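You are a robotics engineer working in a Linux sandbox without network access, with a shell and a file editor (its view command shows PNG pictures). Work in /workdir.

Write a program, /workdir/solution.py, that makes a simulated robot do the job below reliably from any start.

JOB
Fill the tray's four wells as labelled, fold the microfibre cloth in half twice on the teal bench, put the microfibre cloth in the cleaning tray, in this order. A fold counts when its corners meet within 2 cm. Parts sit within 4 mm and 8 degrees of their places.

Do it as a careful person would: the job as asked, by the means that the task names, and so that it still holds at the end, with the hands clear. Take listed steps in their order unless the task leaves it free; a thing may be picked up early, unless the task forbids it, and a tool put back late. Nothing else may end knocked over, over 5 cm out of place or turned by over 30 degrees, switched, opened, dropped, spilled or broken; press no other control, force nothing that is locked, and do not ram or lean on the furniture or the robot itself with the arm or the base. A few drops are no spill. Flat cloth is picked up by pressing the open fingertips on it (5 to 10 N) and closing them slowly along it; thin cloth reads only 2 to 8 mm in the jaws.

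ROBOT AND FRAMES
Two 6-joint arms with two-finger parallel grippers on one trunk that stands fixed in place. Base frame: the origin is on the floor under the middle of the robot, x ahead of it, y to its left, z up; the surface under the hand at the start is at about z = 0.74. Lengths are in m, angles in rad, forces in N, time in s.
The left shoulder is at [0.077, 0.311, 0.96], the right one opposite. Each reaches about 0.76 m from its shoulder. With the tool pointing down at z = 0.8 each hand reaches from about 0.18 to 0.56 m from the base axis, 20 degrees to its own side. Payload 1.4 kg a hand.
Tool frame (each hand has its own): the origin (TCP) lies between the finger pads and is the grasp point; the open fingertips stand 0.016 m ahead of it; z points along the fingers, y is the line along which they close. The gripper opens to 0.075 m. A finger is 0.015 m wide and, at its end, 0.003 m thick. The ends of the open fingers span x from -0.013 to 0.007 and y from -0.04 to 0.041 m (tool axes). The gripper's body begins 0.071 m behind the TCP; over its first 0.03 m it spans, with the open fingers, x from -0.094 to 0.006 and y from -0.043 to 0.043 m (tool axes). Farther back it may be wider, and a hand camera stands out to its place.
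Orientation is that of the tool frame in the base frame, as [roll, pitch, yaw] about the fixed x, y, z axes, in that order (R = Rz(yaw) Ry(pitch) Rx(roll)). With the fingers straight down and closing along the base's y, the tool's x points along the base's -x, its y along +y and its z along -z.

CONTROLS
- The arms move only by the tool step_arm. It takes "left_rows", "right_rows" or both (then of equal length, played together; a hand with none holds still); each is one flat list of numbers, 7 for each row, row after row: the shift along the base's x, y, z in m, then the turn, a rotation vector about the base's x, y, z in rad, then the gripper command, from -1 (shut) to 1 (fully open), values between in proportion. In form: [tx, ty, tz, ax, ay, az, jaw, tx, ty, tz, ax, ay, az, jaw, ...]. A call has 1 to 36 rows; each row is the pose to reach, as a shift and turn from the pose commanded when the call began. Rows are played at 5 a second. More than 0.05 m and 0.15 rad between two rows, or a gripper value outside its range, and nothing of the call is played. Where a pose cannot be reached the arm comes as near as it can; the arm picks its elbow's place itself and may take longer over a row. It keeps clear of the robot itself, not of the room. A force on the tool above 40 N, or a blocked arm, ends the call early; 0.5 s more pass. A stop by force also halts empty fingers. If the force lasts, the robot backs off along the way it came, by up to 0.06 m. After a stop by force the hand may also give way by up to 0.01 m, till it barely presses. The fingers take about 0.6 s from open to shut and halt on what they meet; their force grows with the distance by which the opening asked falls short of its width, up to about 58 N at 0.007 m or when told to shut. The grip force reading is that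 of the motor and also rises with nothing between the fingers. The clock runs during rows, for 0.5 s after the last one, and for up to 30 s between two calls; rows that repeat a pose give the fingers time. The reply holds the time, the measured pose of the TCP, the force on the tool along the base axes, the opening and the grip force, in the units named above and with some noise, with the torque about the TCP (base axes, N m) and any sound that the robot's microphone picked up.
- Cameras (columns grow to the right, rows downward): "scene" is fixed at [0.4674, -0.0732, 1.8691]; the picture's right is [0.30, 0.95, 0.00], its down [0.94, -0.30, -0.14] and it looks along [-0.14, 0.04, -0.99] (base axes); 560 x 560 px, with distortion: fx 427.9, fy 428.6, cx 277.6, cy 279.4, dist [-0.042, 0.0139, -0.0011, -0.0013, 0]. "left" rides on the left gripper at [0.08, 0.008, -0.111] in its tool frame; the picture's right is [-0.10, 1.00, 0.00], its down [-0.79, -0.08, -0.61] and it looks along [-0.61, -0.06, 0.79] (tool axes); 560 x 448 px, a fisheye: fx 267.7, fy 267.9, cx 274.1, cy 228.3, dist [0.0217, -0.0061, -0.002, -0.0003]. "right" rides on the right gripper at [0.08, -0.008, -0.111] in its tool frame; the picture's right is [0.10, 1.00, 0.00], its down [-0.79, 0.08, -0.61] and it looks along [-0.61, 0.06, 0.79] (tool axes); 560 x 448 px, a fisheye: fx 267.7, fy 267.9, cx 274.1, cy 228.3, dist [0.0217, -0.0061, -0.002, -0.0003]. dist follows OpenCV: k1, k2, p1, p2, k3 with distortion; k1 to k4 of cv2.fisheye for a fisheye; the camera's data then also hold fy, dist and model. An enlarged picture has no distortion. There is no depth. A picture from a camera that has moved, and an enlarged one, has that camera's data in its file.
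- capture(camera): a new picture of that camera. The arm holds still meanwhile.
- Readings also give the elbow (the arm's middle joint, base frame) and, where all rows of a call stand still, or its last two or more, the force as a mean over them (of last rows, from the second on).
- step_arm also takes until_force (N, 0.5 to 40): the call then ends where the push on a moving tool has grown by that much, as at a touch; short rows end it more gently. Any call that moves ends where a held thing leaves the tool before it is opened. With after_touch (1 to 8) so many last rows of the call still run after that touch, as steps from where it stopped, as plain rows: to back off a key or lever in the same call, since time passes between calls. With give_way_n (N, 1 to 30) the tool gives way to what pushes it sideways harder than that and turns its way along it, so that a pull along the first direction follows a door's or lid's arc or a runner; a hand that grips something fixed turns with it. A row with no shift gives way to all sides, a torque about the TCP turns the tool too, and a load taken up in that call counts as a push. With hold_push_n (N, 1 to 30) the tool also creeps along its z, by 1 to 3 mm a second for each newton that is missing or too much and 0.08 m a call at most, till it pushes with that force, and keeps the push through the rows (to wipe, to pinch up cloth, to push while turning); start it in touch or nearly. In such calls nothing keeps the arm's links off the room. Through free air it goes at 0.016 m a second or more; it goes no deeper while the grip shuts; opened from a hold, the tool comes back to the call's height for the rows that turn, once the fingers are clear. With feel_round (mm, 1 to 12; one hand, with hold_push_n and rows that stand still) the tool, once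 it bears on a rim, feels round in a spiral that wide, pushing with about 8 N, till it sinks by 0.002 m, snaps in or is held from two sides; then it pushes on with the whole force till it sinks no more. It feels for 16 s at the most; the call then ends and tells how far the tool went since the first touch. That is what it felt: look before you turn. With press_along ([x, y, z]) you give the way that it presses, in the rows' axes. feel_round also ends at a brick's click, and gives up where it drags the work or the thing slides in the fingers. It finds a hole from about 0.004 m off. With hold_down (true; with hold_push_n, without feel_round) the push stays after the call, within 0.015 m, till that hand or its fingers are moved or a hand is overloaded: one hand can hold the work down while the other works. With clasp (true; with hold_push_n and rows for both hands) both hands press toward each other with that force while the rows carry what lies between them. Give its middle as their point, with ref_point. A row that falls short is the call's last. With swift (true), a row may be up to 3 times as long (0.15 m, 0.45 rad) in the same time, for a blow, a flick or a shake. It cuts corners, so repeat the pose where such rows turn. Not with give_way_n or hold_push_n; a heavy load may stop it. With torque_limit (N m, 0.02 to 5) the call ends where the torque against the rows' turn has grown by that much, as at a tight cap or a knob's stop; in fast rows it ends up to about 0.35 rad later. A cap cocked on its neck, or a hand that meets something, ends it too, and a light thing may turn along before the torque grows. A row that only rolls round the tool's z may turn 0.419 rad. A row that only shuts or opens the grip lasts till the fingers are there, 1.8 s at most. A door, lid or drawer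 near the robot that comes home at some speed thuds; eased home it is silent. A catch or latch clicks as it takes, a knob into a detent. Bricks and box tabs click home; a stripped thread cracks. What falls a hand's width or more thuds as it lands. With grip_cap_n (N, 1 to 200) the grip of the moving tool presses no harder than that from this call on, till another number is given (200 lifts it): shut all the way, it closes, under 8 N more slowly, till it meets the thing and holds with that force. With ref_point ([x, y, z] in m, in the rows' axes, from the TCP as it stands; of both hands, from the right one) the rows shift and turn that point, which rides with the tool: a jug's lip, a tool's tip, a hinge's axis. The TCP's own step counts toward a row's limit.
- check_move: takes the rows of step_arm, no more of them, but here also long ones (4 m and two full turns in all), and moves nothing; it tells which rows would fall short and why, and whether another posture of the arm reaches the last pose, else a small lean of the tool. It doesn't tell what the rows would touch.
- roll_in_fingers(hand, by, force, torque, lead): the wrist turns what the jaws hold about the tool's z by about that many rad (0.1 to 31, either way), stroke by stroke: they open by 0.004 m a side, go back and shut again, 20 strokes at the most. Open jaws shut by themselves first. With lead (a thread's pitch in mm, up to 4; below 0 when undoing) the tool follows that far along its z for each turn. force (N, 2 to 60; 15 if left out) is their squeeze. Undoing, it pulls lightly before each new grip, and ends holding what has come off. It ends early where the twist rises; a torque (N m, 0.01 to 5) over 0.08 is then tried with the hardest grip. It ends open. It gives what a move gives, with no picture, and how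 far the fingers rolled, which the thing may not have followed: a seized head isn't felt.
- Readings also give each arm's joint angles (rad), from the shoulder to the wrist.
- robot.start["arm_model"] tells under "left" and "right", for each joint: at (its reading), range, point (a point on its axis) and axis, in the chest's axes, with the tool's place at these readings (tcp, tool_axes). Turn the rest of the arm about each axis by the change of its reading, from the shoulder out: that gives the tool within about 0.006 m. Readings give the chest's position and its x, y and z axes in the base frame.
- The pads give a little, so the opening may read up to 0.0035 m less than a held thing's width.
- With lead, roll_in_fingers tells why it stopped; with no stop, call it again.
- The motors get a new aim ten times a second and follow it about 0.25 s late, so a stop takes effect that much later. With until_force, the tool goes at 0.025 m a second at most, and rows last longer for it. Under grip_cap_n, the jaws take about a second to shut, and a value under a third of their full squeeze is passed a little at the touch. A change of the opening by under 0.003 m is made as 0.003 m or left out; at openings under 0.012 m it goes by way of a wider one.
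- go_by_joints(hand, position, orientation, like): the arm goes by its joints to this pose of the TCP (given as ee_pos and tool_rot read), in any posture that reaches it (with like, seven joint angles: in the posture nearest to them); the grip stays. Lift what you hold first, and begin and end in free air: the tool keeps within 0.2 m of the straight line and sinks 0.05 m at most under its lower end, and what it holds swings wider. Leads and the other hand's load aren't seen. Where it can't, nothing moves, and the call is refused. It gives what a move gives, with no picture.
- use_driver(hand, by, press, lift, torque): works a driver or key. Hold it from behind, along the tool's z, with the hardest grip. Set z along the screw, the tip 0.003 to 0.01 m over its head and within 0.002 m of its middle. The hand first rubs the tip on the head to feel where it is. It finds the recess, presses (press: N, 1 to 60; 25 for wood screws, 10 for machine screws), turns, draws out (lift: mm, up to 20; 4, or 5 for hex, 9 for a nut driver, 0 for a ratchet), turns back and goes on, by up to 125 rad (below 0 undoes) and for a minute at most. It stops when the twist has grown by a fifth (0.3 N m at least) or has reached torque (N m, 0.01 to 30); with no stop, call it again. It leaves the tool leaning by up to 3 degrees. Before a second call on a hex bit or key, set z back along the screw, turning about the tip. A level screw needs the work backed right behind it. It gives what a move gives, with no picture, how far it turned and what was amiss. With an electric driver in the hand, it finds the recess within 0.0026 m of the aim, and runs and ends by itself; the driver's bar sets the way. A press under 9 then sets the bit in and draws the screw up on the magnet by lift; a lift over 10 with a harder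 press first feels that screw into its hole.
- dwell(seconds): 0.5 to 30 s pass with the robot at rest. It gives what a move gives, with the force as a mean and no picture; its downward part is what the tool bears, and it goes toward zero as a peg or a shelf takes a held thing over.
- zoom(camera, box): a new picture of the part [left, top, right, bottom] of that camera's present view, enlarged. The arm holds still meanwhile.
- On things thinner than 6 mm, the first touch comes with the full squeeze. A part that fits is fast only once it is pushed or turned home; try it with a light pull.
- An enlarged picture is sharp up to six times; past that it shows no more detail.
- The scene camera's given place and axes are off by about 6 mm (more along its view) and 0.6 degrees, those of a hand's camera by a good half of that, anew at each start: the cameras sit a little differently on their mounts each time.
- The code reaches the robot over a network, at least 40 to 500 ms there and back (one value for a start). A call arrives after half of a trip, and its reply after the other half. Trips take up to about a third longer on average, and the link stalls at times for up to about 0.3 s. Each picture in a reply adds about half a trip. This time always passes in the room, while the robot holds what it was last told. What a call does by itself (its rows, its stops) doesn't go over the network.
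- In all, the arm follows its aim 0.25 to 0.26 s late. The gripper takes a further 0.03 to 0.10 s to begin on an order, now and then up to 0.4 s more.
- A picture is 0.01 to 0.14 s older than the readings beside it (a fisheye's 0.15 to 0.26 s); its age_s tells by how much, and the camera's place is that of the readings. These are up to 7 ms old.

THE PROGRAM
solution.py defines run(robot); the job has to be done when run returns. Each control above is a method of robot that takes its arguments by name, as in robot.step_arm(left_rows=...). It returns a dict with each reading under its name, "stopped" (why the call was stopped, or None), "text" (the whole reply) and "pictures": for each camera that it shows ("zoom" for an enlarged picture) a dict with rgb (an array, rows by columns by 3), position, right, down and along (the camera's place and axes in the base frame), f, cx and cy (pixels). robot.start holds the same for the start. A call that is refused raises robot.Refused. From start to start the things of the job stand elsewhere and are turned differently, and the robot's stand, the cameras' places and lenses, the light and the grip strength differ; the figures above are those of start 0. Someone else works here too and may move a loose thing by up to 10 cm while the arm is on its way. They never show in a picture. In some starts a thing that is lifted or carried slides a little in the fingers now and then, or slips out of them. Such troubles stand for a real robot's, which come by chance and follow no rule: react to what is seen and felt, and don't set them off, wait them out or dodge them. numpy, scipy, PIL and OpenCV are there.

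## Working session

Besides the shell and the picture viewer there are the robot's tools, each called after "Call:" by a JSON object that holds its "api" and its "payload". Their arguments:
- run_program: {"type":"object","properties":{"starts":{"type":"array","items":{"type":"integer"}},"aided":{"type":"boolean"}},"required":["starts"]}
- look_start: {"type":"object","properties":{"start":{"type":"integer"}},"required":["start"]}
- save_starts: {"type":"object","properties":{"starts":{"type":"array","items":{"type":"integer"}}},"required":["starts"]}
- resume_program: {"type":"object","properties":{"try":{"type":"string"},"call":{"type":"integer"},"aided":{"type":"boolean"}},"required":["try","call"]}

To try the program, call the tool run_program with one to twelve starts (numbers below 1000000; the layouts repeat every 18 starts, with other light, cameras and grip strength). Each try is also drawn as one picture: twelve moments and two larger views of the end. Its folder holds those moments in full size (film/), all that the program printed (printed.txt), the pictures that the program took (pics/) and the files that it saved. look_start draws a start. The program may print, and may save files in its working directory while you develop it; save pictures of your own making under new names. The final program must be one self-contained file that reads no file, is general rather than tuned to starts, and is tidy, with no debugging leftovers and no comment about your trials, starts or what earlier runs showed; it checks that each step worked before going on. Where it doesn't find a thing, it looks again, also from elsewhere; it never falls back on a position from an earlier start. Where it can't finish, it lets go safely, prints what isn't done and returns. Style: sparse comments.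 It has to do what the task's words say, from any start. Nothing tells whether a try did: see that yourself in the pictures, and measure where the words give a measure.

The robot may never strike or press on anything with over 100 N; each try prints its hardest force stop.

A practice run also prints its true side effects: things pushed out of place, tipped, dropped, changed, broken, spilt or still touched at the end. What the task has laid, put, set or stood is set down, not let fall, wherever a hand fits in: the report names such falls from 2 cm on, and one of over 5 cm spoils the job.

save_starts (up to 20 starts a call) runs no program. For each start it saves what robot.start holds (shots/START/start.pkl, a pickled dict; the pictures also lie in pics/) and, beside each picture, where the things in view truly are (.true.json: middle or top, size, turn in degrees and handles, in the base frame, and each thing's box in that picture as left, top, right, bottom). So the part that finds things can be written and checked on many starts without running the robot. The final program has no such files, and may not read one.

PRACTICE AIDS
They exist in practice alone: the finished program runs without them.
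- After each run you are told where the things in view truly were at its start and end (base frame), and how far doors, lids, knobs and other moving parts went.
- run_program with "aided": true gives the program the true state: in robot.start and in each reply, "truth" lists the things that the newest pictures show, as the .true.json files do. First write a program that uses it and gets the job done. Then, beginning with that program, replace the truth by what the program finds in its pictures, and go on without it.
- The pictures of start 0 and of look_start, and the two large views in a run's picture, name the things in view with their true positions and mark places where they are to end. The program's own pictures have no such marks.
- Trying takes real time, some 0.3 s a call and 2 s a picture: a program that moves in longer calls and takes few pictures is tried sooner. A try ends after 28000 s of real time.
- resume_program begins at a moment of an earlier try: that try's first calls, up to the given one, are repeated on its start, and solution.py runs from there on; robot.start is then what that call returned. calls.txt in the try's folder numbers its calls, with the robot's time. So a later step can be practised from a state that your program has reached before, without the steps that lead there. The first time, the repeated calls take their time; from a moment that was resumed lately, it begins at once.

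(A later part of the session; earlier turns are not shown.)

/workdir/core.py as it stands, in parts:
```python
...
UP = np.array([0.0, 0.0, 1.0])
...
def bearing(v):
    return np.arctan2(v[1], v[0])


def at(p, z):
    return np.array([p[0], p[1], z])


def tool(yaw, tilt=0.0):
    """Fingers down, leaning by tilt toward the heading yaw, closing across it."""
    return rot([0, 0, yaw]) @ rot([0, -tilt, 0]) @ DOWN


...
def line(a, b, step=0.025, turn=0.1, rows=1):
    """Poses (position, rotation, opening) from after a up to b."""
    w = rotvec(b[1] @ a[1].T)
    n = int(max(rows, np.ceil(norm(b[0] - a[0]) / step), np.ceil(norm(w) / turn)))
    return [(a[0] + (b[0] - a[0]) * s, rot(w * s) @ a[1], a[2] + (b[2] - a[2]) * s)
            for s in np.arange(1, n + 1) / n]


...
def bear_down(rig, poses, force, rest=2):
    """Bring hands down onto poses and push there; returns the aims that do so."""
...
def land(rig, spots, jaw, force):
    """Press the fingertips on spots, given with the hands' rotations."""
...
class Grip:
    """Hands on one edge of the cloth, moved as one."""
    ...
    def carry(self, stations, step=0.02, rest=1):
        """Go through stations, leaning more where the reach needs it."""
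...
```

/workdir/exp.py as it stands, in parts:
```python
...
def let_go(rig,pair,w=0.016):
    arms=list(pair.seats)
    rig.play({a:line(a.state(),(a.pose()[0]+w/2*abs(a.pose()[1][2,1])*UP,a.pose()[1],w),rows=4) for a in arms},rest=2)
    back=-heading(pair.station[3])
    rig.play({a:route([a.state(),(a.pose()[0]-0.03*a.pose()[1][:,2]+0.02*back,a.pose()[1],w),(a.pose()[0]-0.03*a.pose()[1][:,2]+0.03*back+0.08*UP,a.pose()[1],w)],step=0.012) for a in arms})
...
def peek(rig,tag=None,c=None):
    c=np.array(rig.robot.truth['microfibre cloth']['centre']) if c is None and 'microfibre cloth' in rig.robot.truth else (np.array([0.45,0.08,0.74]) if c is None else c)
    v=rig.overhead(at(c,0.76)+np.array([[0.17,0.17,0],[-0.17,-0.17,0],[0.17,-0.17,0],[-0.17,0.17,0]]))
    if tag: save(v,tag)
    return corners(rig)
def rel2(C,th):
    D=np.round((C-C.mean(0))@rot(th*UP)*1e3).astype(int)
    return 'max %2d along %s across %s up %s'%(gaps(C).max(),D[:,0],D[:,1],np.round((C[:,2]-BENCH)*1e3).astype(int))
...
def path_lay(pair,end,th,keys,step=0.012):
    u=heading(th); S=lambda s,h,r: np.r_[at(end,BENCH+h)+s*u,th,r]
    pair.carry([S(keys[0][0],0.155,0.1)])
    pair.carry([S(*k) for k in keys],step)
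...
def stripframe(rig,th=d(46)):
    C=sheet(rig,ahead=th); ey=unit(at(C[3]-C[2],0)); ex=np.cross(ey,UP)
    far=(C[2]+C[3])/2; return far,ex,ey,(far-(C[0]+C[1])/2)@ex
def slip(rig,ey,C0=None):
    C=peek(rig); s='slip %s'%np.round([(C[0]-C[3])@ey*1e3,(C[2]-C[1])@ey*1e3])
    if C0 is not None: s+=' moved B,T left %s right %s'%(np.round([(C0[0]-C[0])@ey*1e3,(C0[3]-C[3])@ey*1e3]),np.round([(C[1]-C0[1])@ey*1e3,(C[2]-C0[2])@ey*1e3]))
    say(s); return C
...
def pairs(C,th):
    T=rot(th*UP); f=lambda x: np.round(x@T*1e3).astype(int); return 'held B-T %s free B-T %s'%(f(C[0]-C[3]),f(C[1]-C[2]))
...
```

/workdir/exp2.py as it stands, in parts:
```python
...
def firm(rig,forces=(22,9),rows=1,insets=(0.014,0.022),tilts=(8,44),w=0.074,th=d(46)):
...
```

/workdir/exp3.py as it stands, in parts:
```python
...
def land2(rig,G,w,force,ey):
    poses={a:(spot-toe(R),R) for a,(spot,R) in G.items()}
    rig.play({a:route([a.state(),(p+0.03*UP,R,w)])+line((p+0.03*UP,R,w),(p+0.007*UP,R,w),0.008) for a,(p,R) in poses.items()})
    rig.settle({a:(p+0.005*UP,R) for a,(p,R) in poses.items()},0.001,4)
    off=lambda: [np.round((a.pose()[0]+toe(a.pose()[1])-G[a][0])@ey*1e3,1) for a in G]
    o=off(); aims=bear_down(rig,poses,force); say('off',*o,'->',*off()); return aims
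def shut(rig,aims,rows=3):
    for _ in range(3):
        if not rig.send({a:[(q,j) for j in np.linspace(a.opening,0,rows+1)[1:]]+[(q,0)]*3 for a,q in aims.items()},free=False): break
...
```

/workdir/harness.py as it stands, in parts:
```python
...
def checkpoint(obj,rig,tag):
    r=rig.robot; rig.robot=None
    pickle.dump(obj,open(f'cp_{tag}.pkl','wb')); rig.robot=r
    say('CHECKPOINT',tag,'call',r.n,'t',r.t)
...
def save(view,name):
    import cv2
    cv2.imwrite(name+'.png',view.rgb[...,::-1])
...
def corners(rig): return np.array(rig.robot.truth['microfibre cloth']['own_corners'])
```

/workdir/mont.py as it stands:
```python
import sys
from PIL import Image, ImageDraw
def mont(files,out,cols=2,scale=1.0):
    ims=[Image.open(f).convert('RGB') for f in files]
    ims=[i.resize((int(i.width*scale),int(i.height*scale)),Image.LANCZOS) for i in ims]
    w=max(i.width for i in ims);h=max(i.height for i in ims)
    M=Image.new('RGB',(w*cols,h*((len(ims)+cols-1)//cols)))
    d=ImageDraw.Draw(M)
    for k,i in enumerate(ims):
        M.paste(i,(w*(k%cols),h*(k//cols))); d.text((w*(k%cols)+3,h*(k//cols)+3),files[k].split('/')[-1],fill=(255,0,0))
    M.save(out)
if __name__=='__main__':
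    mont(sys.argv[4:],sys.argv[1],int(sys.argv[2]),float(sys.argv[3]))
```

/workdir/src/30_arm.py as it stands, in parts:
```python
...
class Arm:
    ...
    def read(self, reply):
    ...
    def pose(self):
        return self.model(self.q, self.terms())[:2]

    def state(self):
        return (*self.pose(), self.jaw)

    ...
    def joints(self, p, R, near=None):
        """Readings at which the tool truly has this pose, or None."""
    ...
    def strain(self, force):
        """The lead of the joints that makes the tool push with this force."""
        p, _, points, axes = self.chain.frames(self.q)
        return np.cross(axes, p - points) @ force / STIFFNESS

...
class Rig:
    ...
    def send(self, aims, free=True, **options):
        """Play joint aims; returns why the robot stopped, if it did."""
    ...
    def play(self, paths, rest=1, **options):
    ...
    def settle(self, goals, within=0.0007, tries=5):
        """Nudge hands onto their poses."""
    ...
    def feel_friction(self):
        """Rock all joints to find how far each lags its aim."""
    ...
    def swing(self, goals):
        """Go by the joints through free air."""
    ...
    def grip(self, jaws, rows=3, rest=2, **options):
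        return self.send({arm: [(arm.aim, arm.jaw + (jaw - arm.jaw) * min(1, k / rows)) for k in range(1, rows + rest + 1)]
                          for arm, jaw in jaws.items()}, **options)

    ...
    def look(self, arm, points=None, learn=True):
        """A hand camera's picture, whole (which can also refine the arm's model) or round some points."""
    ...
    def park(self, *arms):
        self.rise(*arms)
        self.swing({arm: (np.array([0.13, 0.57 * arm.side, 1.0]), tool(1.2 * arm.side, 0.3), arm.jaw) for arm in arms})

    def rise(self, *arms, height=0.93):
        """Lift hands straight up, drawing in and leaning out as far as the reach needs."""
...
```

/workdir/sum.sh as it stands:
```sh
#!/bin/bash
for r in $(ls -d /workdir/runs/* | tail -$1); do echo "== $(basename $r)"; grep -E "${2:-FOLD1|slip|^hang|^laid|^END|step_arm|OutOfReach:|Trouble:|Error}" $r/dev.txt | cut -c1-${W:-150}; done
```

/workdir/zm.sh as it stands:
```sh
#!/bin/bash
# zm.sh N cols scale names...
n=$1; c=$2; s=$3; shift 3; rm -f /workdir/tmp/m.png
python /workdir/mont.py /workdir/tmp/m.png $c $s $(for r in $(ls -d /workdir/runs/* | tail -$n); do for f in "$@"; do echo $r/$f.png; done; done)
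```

Call:
{"api": "resume_program", "payload": {"try": "036_start136", "call": 57, "aided": true}}

```text
start 136: the program ran to its end; ended at 194 s after 40 calls; force stops 0; side effects: none; picture: runs/110_start136/film.png
truly, at the start (base frame, m): air blower middle [0.205, 0.399, 0.792], turned -126.0 degrees; screen cleaner middle [0.426, 0.351, 0.794], turned -79.0 degrees; dust brush middle [0.328, 0.337, 0.781], turned 8.0 degrees; swab tube middle [0.248, 0.232, 0.779], turned -112.0 degrees; microfibre cloth middle [0.441, 0.057, 0.742], its own corners [[0.249, 0.17, 0.741], [0.324, -0.133, 0.741], [0.633, -0.053, 0.741], [0.557, 0.242, 0.741]], 99% lying open; teal bench top [0.498, -0.275, 0.74], turned -90.0 degrees; tray top [0.313, -0.265, 0.744], turned -90.0 degrees; cleaning tray middle [0.35, -0.265, 0.754], turned -90.0 degrees
truly, at the end (base frame, m): air blower middle [0.205, 0.399, 0.792], turned -126.0 degrees; screen cleaner middle [0.426, 0.351, 0.794], turned -79.0 degrees; dust brush middle [0.328, 0.337, 0.781], turned 8.0 degrees; swab tube middle [0.248, 0.232, 0.779], turned -112.0 degrees; microfibre cloth middle [0.428, 0.086, 0.747], its own corners [[0.514, 0.156, 0.743], [0.512, 0.136, 0.745], [0.503, 0.157, 0.744], [0.502, 0.16, 0.741]], 25% lying open; teal bench top [0.498, -0.275, 0.74], turned -90.0 degrees; tray top [0.313, -0.265, 0.744], turned -90.0 degrees; bridge bar middle [0.214, -0.665, 0.745], turned -90.0 degrees; white phone middle [0.283, -0.54, 0.745], turned -90.0 degrees; thumb nut middle [0.27, -0.665, 0.747], turned 0.0 degrees; thumb nut middle [0.328, -0.665, 0.747], turned 0.0 degrees; pressure plate middle [0.283, -0.79, 0.748], turned -90.0 degrees; green pad middle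 [0.423, -0.5, 0.744], turned 0.0 degrees
```

```bash
cd /workdir && W=150 ./sum.sh 1 "."
```

```text
== 110_start136
   [9 step_arm t=125.6] ['stopped in row 10 (left hand): the arm was blocked (arm near the other arm); the commanded pose is now the measured one']
turned held B-T [ 0 -1 -2] free B-T [ 0 -5 -1] [0.4915 0.1345 0.7418]
CHECKPOINT t call 13 t 137.3
PARAM 0.041 22 3 0.0 ah -29 width 142
off 0.0 -0.2 -> 2.6 1.9
open 5.5 4.7
slip [2. 7.] moved B,T left [17. 19.] right [15. 20.]
CHECKPOINT g2 call 29 t 164.6
hang max 31 along [ -9   9  16 -16] across [ 1 -5  3  2] up [ 5  7 14 11] open 2.3 2.3
laid max 25 along [ 6  4 -5 -6] across [  3 -16   5   7] up [3 5 4 1]
END max 26 along [ 6  4 -5 -6] across [  4 -16   5   8] up [3 5 4 1]
CHECKPOINT f2 call 40 t 193.8
```

```bash
cd /workdir && ./zm.sh 1 4 0.5 t z0 z2 z3 u l e; sed -n 1,14p runs/110_start136/calls.txt | cut -c1-150
```

```text
1 6.5 s step_arm
2 6.6 s capture
3 6.9 s zoom
4 7.2 s zoom
5 7.4 s zoom
6 7.6 s zoom
7 7.9 s zoom
8 8.1 s zoom
9 8.3 s zoom
10 12.6 s step_arm
11 12.7 s capture
12 13.0 s zoom
13 13.2 s capture
14 13.4 s zoom
```

View /workdir/tmp/m.png

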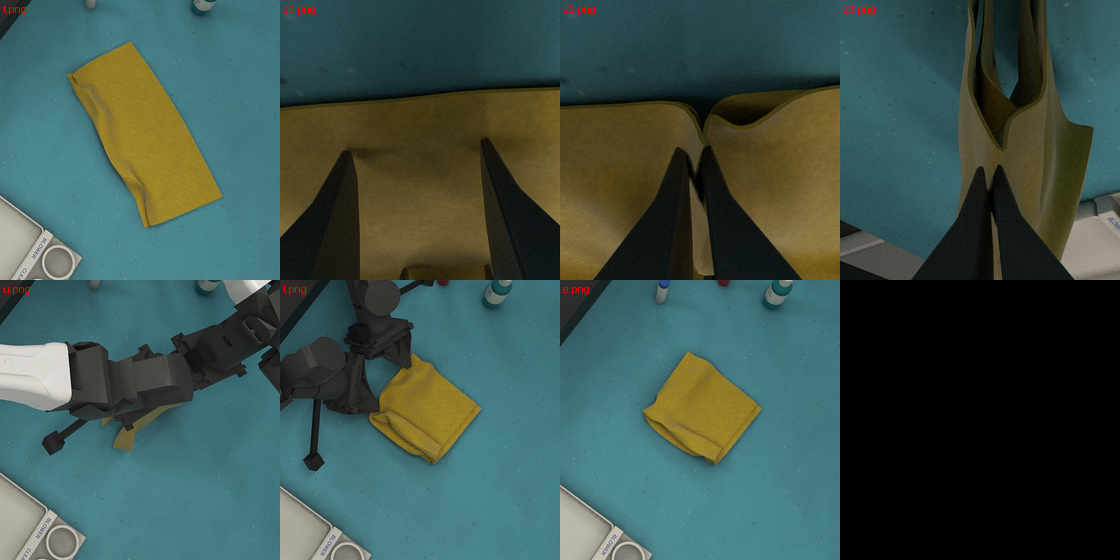

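```bash
cd /workdir && cat >> exp3.py <<'EOF'
def turn_strip(rig,goal=(0.46,0.06),th=d(46),force=6):
    L=rig.left; rig.feel_friction(); far,ex,ey,width=stripframe(rig,th); c=at(far-width/2*ex,BENCH+2*LAYER); turn=np.pi/2-bearing(ex)
    R=tool(bearing(ex)-np.pi/2,0); spot=c; lean=lambda R,p: R
    for t in (5,10,15,20,25):
        R=tool(bearing(ex),d(t))
        if L.joints(spot+0.075*UP,R) is not None: break
    rig.swing({L:(at(spot,0.82),R,0.074)}); land(rig,{L:(spot,R)},0.074,force); P,R=L.pose(); push=L.strain(-force*UP); tip=P+toe(R)
    path=[]
    for s in np.arange(1,13)/12:
        Q=tool(bearing(ex)+turn*s,d(t)); path.append((tip+(at(goal,c[2])-c)*s-toe(Q),Q,0.074))
    path=L.aims(path); rig.send({L:[(q+push,j) for q,j in path+path[-1:]*2]},free=False)
    rig.rise(L,height=0.81); rig.park(L); C=peek(rig,'t'); say('turned',pairs(C,0),C.mean(0),'tilt',t); checkpoint(rig,rig,'t')
def two_stage(rig,w1=0.041,f1=22,g1=0.013,w2=0.064,f2=10,insets=(0.014,0.018),tilts=(22,36),rows=4):
    L,Rr=rig.arms; far,ex,ey,width=stripframe(rig,np.pi/2); ah=bearing(ex)-np.pi/2; say('PARAM',w1,f1,g1,w2,f2,'ah %.0f width %.0f'%(np.degrees(ah),width*1e3))
    spots=[at(far-insets[0]*ex,BENCH+2*LAYER),at(far-(width-insets[1])*ex,BENCH+2*LAYER)]
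    G={a:(p,tool(ah-a.side*np.pi/2,d(t))) for a,p,t in zip(rig.arms,spots,tilts)}
    rig.swing({a:(at(g[0],0.83)+0.03*a.side*ex,g[1],w1) for a,g in G.items()}); C0=corners(rig)
    Z=lambda t: save(rig.look(L,at(far,0.75)+np.array([0.04*ey,-0.04*ey]),learn=False),'z'+t)
    aims=land2(rig,G,w1,8,ey); firm={L:aims[L]+L.strain(-(f1-8)*UP),Rr:aims[Rr]+Rr.strain(-4*UP)}
    rig.send({a:[(q,w1)]*3+[(q,w1-g1)]*3 for a,q in firm.items()},free=False); slip(rig,ey,C0); Z('0')
    rig.play({a:line(a.state(),(a.pose()[0]+0.008*UP,a.pose()[1],a.jaw),rows=3) for a in G}); rig.grip({a:w2 for a in G},2,1)
    poses={a:(p-toe(R),R) for a,(p,R) in G.items()}; rig.settle({a:(p+0.005*UP,R) for a,(p,R) in poses.items()},0.001,4)
    aims=bear_down(rig,poses,f2); Z('1')
    shut(rig,aims,rows); say('open',*[np.round(a.opening*1e3,1) for a in G]); slip(rig,ey,C0); Z('2')
    pair=Grip(rig,list(G),ah); checkpoint(pair,rig,'g2'); finish4(pair)
def finish4(pair):
    rig=pair.rig; m=pair.station; pair.carry([np.r_[m[:3]+0.15*UP,m[3],0]],0.015); say('hang',rel2(peek(rig,'u'),m[3]),'open',*[np.round(a.opening*1e3,1) for a in rig.arms]); eye(rig,rig.left,'z3',0.0,0.035)
    path_lay(pair,np.array([0.365,0.06,0]),0,[(0.195,0.135,0.1),(0.15,0.112,0.28),(0,0.012,0.8)])
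    let_go(rig,pair,0.036); rig.park(*rig.arms); say('END',rel2(peek(rig,'e'),0)); checkpoint(rig,rig,'f2')
EOF
cat > solution.py <<'EOF'
import sys; sys.path.insert(0,'/workdir')
from exp3 import *
@guarded
def run(robot):
    rig=cp(robot,"f1"); turn_strip(rig); two_stage(rig)
EOF

```

```text
(no output)
```

Call:
{"api": "resume_program", "payload": {"try": "036_start136", "call": 57, "aided": true}}

```text
start 136: the program ran to its end; ended at 124 s after 9 calls; force stops 0; side effects: ct cloth is still touched; picture: runs/111_start136/film.png
truly, at the start (base frame, m): air blower middle [0.205, 0.399, 0.792], turned -126.0 degrees; screen cleaner middle [0.426, 0.351, 0.794], turned -79.0 degrees; dust brush middle [0.328, 0.337, 0.781], turned 8.0 degrees; swab tube middle [0.248, 0.232, 0.779], turned -112.0 degrees; microfibre cloth middle [0.441, 0.057, 0.742], its own corners [[0.249, 0.17, 0.741], [0.324, -0.133, 0.741], [0.633, -0.053, 0.741], [0.557, 0.242, 0.741]], 99% lying open; teal bench top [0.498, -0.275, 0.74], turned -90.0 degrees; tray top [0.313, -0.265, 0.744], turned -90.0 degrees; cleaning tray middle [0.35, -0.265, 0.754], turned -90.0 degrees
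truly, at the end (base frame, m): air blower middle [0.205, 0.399, 0.792], turned -126.0 degrees; screen cleaner middle [0.426, 0.351, 0.794], turned -79.0 degrees; dust brush middle [0.328, 0.337, 0.781], turned 8.0 degrees; swab tube middle [0.248, 0.232, 0.779], turned -112.0 degrees; microfibre cloth middle [0.466, 0.089, 0.743], its own corners [[0.404, 0.249, 0.741], [0.625, 0.021, 0.741], [0.627, 0.025, 0.742], [0.404, 0.25, 0.743]], 48% lying open; teal bench top [0.498, -0.275, 0.74], turned -90.0 degrees; tray top [0.313, -0.265, 0.744], turned -90.0 degrees; bridge bar middle [0.214, -0.665, 0.745], turned -90.0 degrees; white phone middle [0.283, -0.54, 0.745], turned -90.0 degrees; thumb nut middle [0.27, -0.665, 0.747], turned 0.0 degrees; thumb nut middle [0.328, -0.665, 0.747], turned 0.0 degrees; cleaning tray middle [0.35, -0.265, 0.754], turned -90.0 degrees; pressure plate middle [0.283, -0.79, 0.748], turned -90.0 degrees; green pad middle [0.423, -0.5, 0.744], turned 0.0 degrees
```

Call:
{"api": "resume_program", "payload": {"try": "036_start173", "call": 56, "aided": true}}

```text
start 173: the program ran to its end; ended at 134 s after 9 calls; force stops 0; side effects: ct cloth is still touched; picture: runs/112_start173/film.png
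truly, at the start (base frame, m): air blower middle [0.444, 0.444, 0.792], turned -100.0 degrees; screen cleaner middle [0.265, 0.491, 0.794], turned -112.0 degrees; dust brush middle [0.248, 0.429, 0.781], turned -83.0 degrees; swab tube middle [0.235, 0.329, 0.779], turned -120.0 degrees; microfibre cloth middle [0.398, 0.103, 0.742], its own corners [[0.239, 0.259, 0.741], [0.239, -0.054, 0.741], [0.558, -0.049, 0.741], [0.554, 0.256, 0.741]], 96% lying open; teal bench top [0.498, -0.225, 0.74], turned -90.0 degrees; tray top [0.313, -0.215, 0.744], turned -90.0 degrees; cleaning tray middle [0.35, -0.215, 0.754], turned -90.0 degrees
truly, at the end (base frame, m): air blower middle [0.444, 0.444, 0.792], turned -100.0 degrees; screen cleaner middle [0.265, 0.491, 0.794], turned -112.0 degrees; dust brush middle [0.248, 0.429, 0.781], turned -83.0 degrees; swab tube middle [0.235, 0.329, 0.779], turned -120.0 degrees; microfibre cloth middle [0.469, 0.087, 0.743], its own corners [[0.404, 0.249, 0.741], [0.627, 0.023, 0.741], [0.63, 0.021, 0.743], [0.408, 0.247, 0.743]], 48% lying open; teal bench top [0.498, -0.225, 0.74], turned -90.0 degrees; tray top [0.313, -0.215, 0.744], turned -90.0 degrees; bridge bar middle [0.214, -0.615, 0.745], turned -90.0 degrees; thumb nut middle [0.27, -0.615, 0.747], turned 0.0 degrees; white phone middle [0.283, -0.49, 0.745], turned -90.0 degrees; cleaning tray middle [0.35, -0.215, 0.754], turned -90.0 degrees; thumb nut middle [0.328, -0.615, 0.747], turned 0.0 degrees; pressure plate middle [0.283, -0.74, 0.748], turned -90.0 degrees; green pad middle [0.423, -0.45, 0.744], turned 0.0 degrees
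```

```bash
cd /workdir && W=150 ./sum.sh 2 "."; ./zm.sh 2 6 0.36 t z0 z1 z2 z3 e
```

```text
== 111_start136
Traceback (most recent call last):
  File "/workdir/exp.py", line 100, in run
    try: f(robot)
         ~^^^^^^^
  File "solution.py", line 5, in run
    rig=cp(robot,"f1"); turn_strip(rig); two_stage(rig)
                        ~~~~~~~~~~^^^^^
  File "/workdir/exp3.py", line 122, in turn_strip
    path=L.aims(path); rig.send({L:[(q+push,j) for q,j in path+path[-1:]*2]},free=False)
  File "/workdir/core.py", line 440, in aims
    raise OutOfReach(f'the {self.name} hand cannot reach {np.round(p, 2)}')
core.OutOfReach: the left hand cannot reach [0.46 0.06 0.76]
== 112_start173
Traceback (most recent call last):
  File "/workdir/exp.py", line 100, in run
    try: f(robot)
         ~^^^^^^^
  File "solution.py", line 5, in run
    rig=cp(robot,"f1"); turn_strip(rig); two_stage(rig)
                        ~~~~~~~~~~^^^^^
  File "/workdir/exp3.py", line 122, in turn_strip
    path=L.aims(path); rig.send({L:[(q+push,j) for q,j in path+path[-1:]*2]},free=False)
  File "/workdir/core.py", line 440, in aims
    raise OutOfReach(f'the {self.name} hand cannot reach {np.round(p, 2)}')
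core.OutOfReach: the left hand cannot reach [0.46 0.07 0.76]Traceback (most recent call last):
  File "/workdir/mont.py", line 13, in <module>
    mont(sys.argv[4:],sys.argv[1],int(sys.argv[2]),float(sys.argv[3]))
    ~~~~^^^^^^^^^^^^^^^^^^^^^^^^^^^^^^^^^^^^^^^^^^^^^^^^^^^^^^^^^^^^^^
  File "/workdir/mont.py", line 4, in mont
    ims=[Image.open(f).convert('RGB') for f in files]
         ~~~~~~~~~~^^^
    fp = builtins.open(filename, "rb")
FileNotFoundError: [Errno 2] No such file or directory: '/workdir/runs/111_start136/t.png'
```

View /workdir/tmp/m.png

```text
The path /workdir/tmp/m.png does not exist. Please provide a valid path.
```

```bash
cd /workdir && python - <<'EOF'
s=open('exp3.py').read()
s=s.replace("""    for t in (5,10,15,20,25):
        R=tool(bearing(ex),d(t))
        if L.joints(spot+0.075*UP,R) is not None: break
    rig.swing({L:(at(spot,0.82),R,0.074)})""","""    for t in (0,-5,-10,-15,-20,-25):
        R=tool(bearing(ex)-np.pi,d(t))
        if L.joints(spot+0.06*UP,R) is not None: break
    rig.swing({L:(at(spot,0.80),R,0.074)})""").replace("Q=tool(bearing(ex)+turn*s,d(t))","Q=tool(bearing(ex)-np.pi+turn*s,d(t)+s*d(10-t))")
open('exp3.py','w').write(s)
EOF
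sed -i 's/rig=cp(robot,"f1"); turn_strip(rig); two_stage(rig)/rig=cp(robot,"f1"); turn_strip(rig)/' solution.py; python dry.py 036_start136 f1 -9 2>&1 | tail -2;  python dry.py 036_start136 f1 -1 2>&1 | tail -2; sed -i 's/turn_strip(rig)/turn_strip(rig); two_stage(rig)/' solution.py
```

```text
core.OutOfReach: the left hand cannot reach [0.44 0.05 0.8 ]

turned held B-T [0 0 0] free B-T [0 0 0] [0.33  0.08  0.741] tilt 0
```

Call:
{"api": "resume_program", "payload": {"try": "036_start136", "call": 57, "aided": true}}

```text
start 136: the program ran to its end; ended at 141 s after 16 calls; force stops 0; side effects: none; picture: runs/113_start136/film.png
truly, at the start (base frame, m): air blower middle [0.205, 0.399, 0.792], turned -126.0 degrees; screen cleaner middle [0.426, 0.351, 0.794], turned -79.0 degrees; dust brush middle [0.328, 0.337, 0.781], turned 8.0 degrees; swab tube middle [0.248, 0.232, 0.779], turned -112.0 degrees; microfibre cloth middle [0.441, 0.057, 0.742], its own corners [[0.249, 0.17, 0.741], [0.324, -0.133, 0.741], [0.633, -0.053, 0.741], [0.557, 0.242, 0.741]], 99% lying open; teal bench top [0.498, -0.275, 0.74], turned -90.0 degrees; tray top [0.313, -0.265, 0.744], turned -90.0 degrees; cleaning tray middle [0.35, -0.265, 0.754], turned -90.0 degrees
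truly, at the end (base frame, m): air blower middle [0.205, 0.399, 0.792], turned -126.0 degrees; screen cleaner middle [0.426, 0.351, 0.794], turned -79.0 degrees; dust brush middle [0.328, 0.337, 0.781], turned 8.0 degrees; swab tube middle [0.248, 0.232, 0.779], turned -112.0 degrees; microfibre cloth middle [0.464, 0.087, 0.743], its own corners [[0.404, 0.247, 0.741], [0.626, 0.022, 0.741], [0.627, 0.026, 0.742], [0.404, 0.247, 0.743]], 49% lying open; teal bench top [0.498, -0.275, 0.74], turned -90.0 degrees; tray top [0.313, -0.265, 0.744], turned -90.0 degrees; bridge bar middle [0.214, -0.665, 0.745], turned -90.0 degrees; white phone middle [0.283, -0.54, 0.745], turned -90.0 degrees; thumb nut middle [0.27, -0.665, 0.747], turned 0.0 degrees; thumb nut middle [0.328, -0.665, 0.747], turned 0.0 degrees; pressure plate middle [0.283, -0.79, 0.748], turned -90.0 degrees; green pad middle [0.423, -0.5, 0.744], turned 0.0 degrees
```

```bash
cd /workdir && W=150 ./sum.sh 1 "."; ./zm.sh 1 6 0.36 t z0 z1 z2 z3 e
```

```text
== 113_start136
turned held B-T [ 0  0 -2] free B-T [-1 -4 -1] [0.5152 0.1355 0.7418] tilt 0
CHECKPOINT t call 14 t 140.6
PARAM 0.041 22 0.013 0.064 10 ah 46 width 310
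Traceback (most recent call last):
  File "/workdir/exp.py", line 100, in run
    try: f(robot)
         ~^^^^^^^
  File "solution.py", line 5, in run
    rig=cp(robot,"f1"); turn_strip(rig); two_stage(rig)
                                         ~~~~~~~~~^^^^^
  File "/workdir/exp3.py", line 128, in two_stage
    rig.swing({a:(at(g[0],0.83)+0.03*a.side*ex,g[1],w1) for a,g in G.items()}); C0=corners(rig)
    ~~~~~~~~~^^^^^^^^^^^^^^^^^^^^^^^^^^^^^^^^^^^^^^^^^^^^^^^^^^^^^^^^^^^^^^^^^
  File "/workdir/core.py", line 613, in swing
    raise OutOfReach(f'the {arm.name} hand cannot reach {np.round(p, 2)}')
core.OutOfReach: the right hand cannot reach [ 0.59 -0.03  0.83]Traceback (most recent call last):
  File "/workdir/mont.py", line 13, in <module>
    mont(sys.argv[4:],sys.argv[1],int(sys.argv[2]),float(sys.argv[3]))
    ~~~~^^^^^^^^^^^^^^^^^^^^^^^^^^^^^^^^^^^^^^^^^^^^^^^^^^^^^^^^^^^^^^
  File "/workdir/mont.py", line 4, in mont
    ims=[Image.open(f).convert('RGB') for f in files]
         ~~~~~~~~~~^^^
    fp = builtins.open(filename, "rb")
FileNotFoundError: [Errno 2] No such file or directory: '/workdir/runs/113_start136/z0.png'
```

View /workdir/tmp/m.png

```text
The path /workdir/tmp/m.png does not exist. Please provide a valid path.
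```

```bash
cd /workdir; ls; wc -l src/*.py exp*.py harness.py; cat build.sh sum.sh zm.sh
```

```text
__pycache__
build.sh
core.py
dev.py
dry.py
exp.py
exp2.py
exp3.py
harness.py
mont.py
pics
runs
shots
show.sh
solution.py
src
start0
sum.sh
tmp
vis.py
zm.sh
   142 src/10_base.py
   192 src/20_cam.py
   420 src/30_arm.py
    52 src/60_sheet.py
    80 src/70_fold.py
   506 exp.py
   225 exp2.py
   140 exp3.py
    35 harness.py
  1792 total
#!/bin/bash
cd /workdir
cat src/[1-8]*.py > core.py
#!/bin/bash
for r in $(ls -d /workdir/runs/* | tail -$1); do echo "== $(basename $r)"; grep -E "${2:-FOLD1|slip|^hang|^laid|^END|step_arm|OutOfReach:|Trouble:|Error}" $r/dev.txt | cut -c1-${W:-150}; done
#!/bin/bash
# zm.sh N cols scale names...
n=$1; c=$2; s=$3; shift 3; rm -f /workdir/tmp/m.png
python /workdir/mont.py /workdir/tmp/m.png $c $s $(for r in $(ls -d /workdir/runs/* | tail -$n); do for f in "$@"; do echo $r/$f.png; done; done)
```

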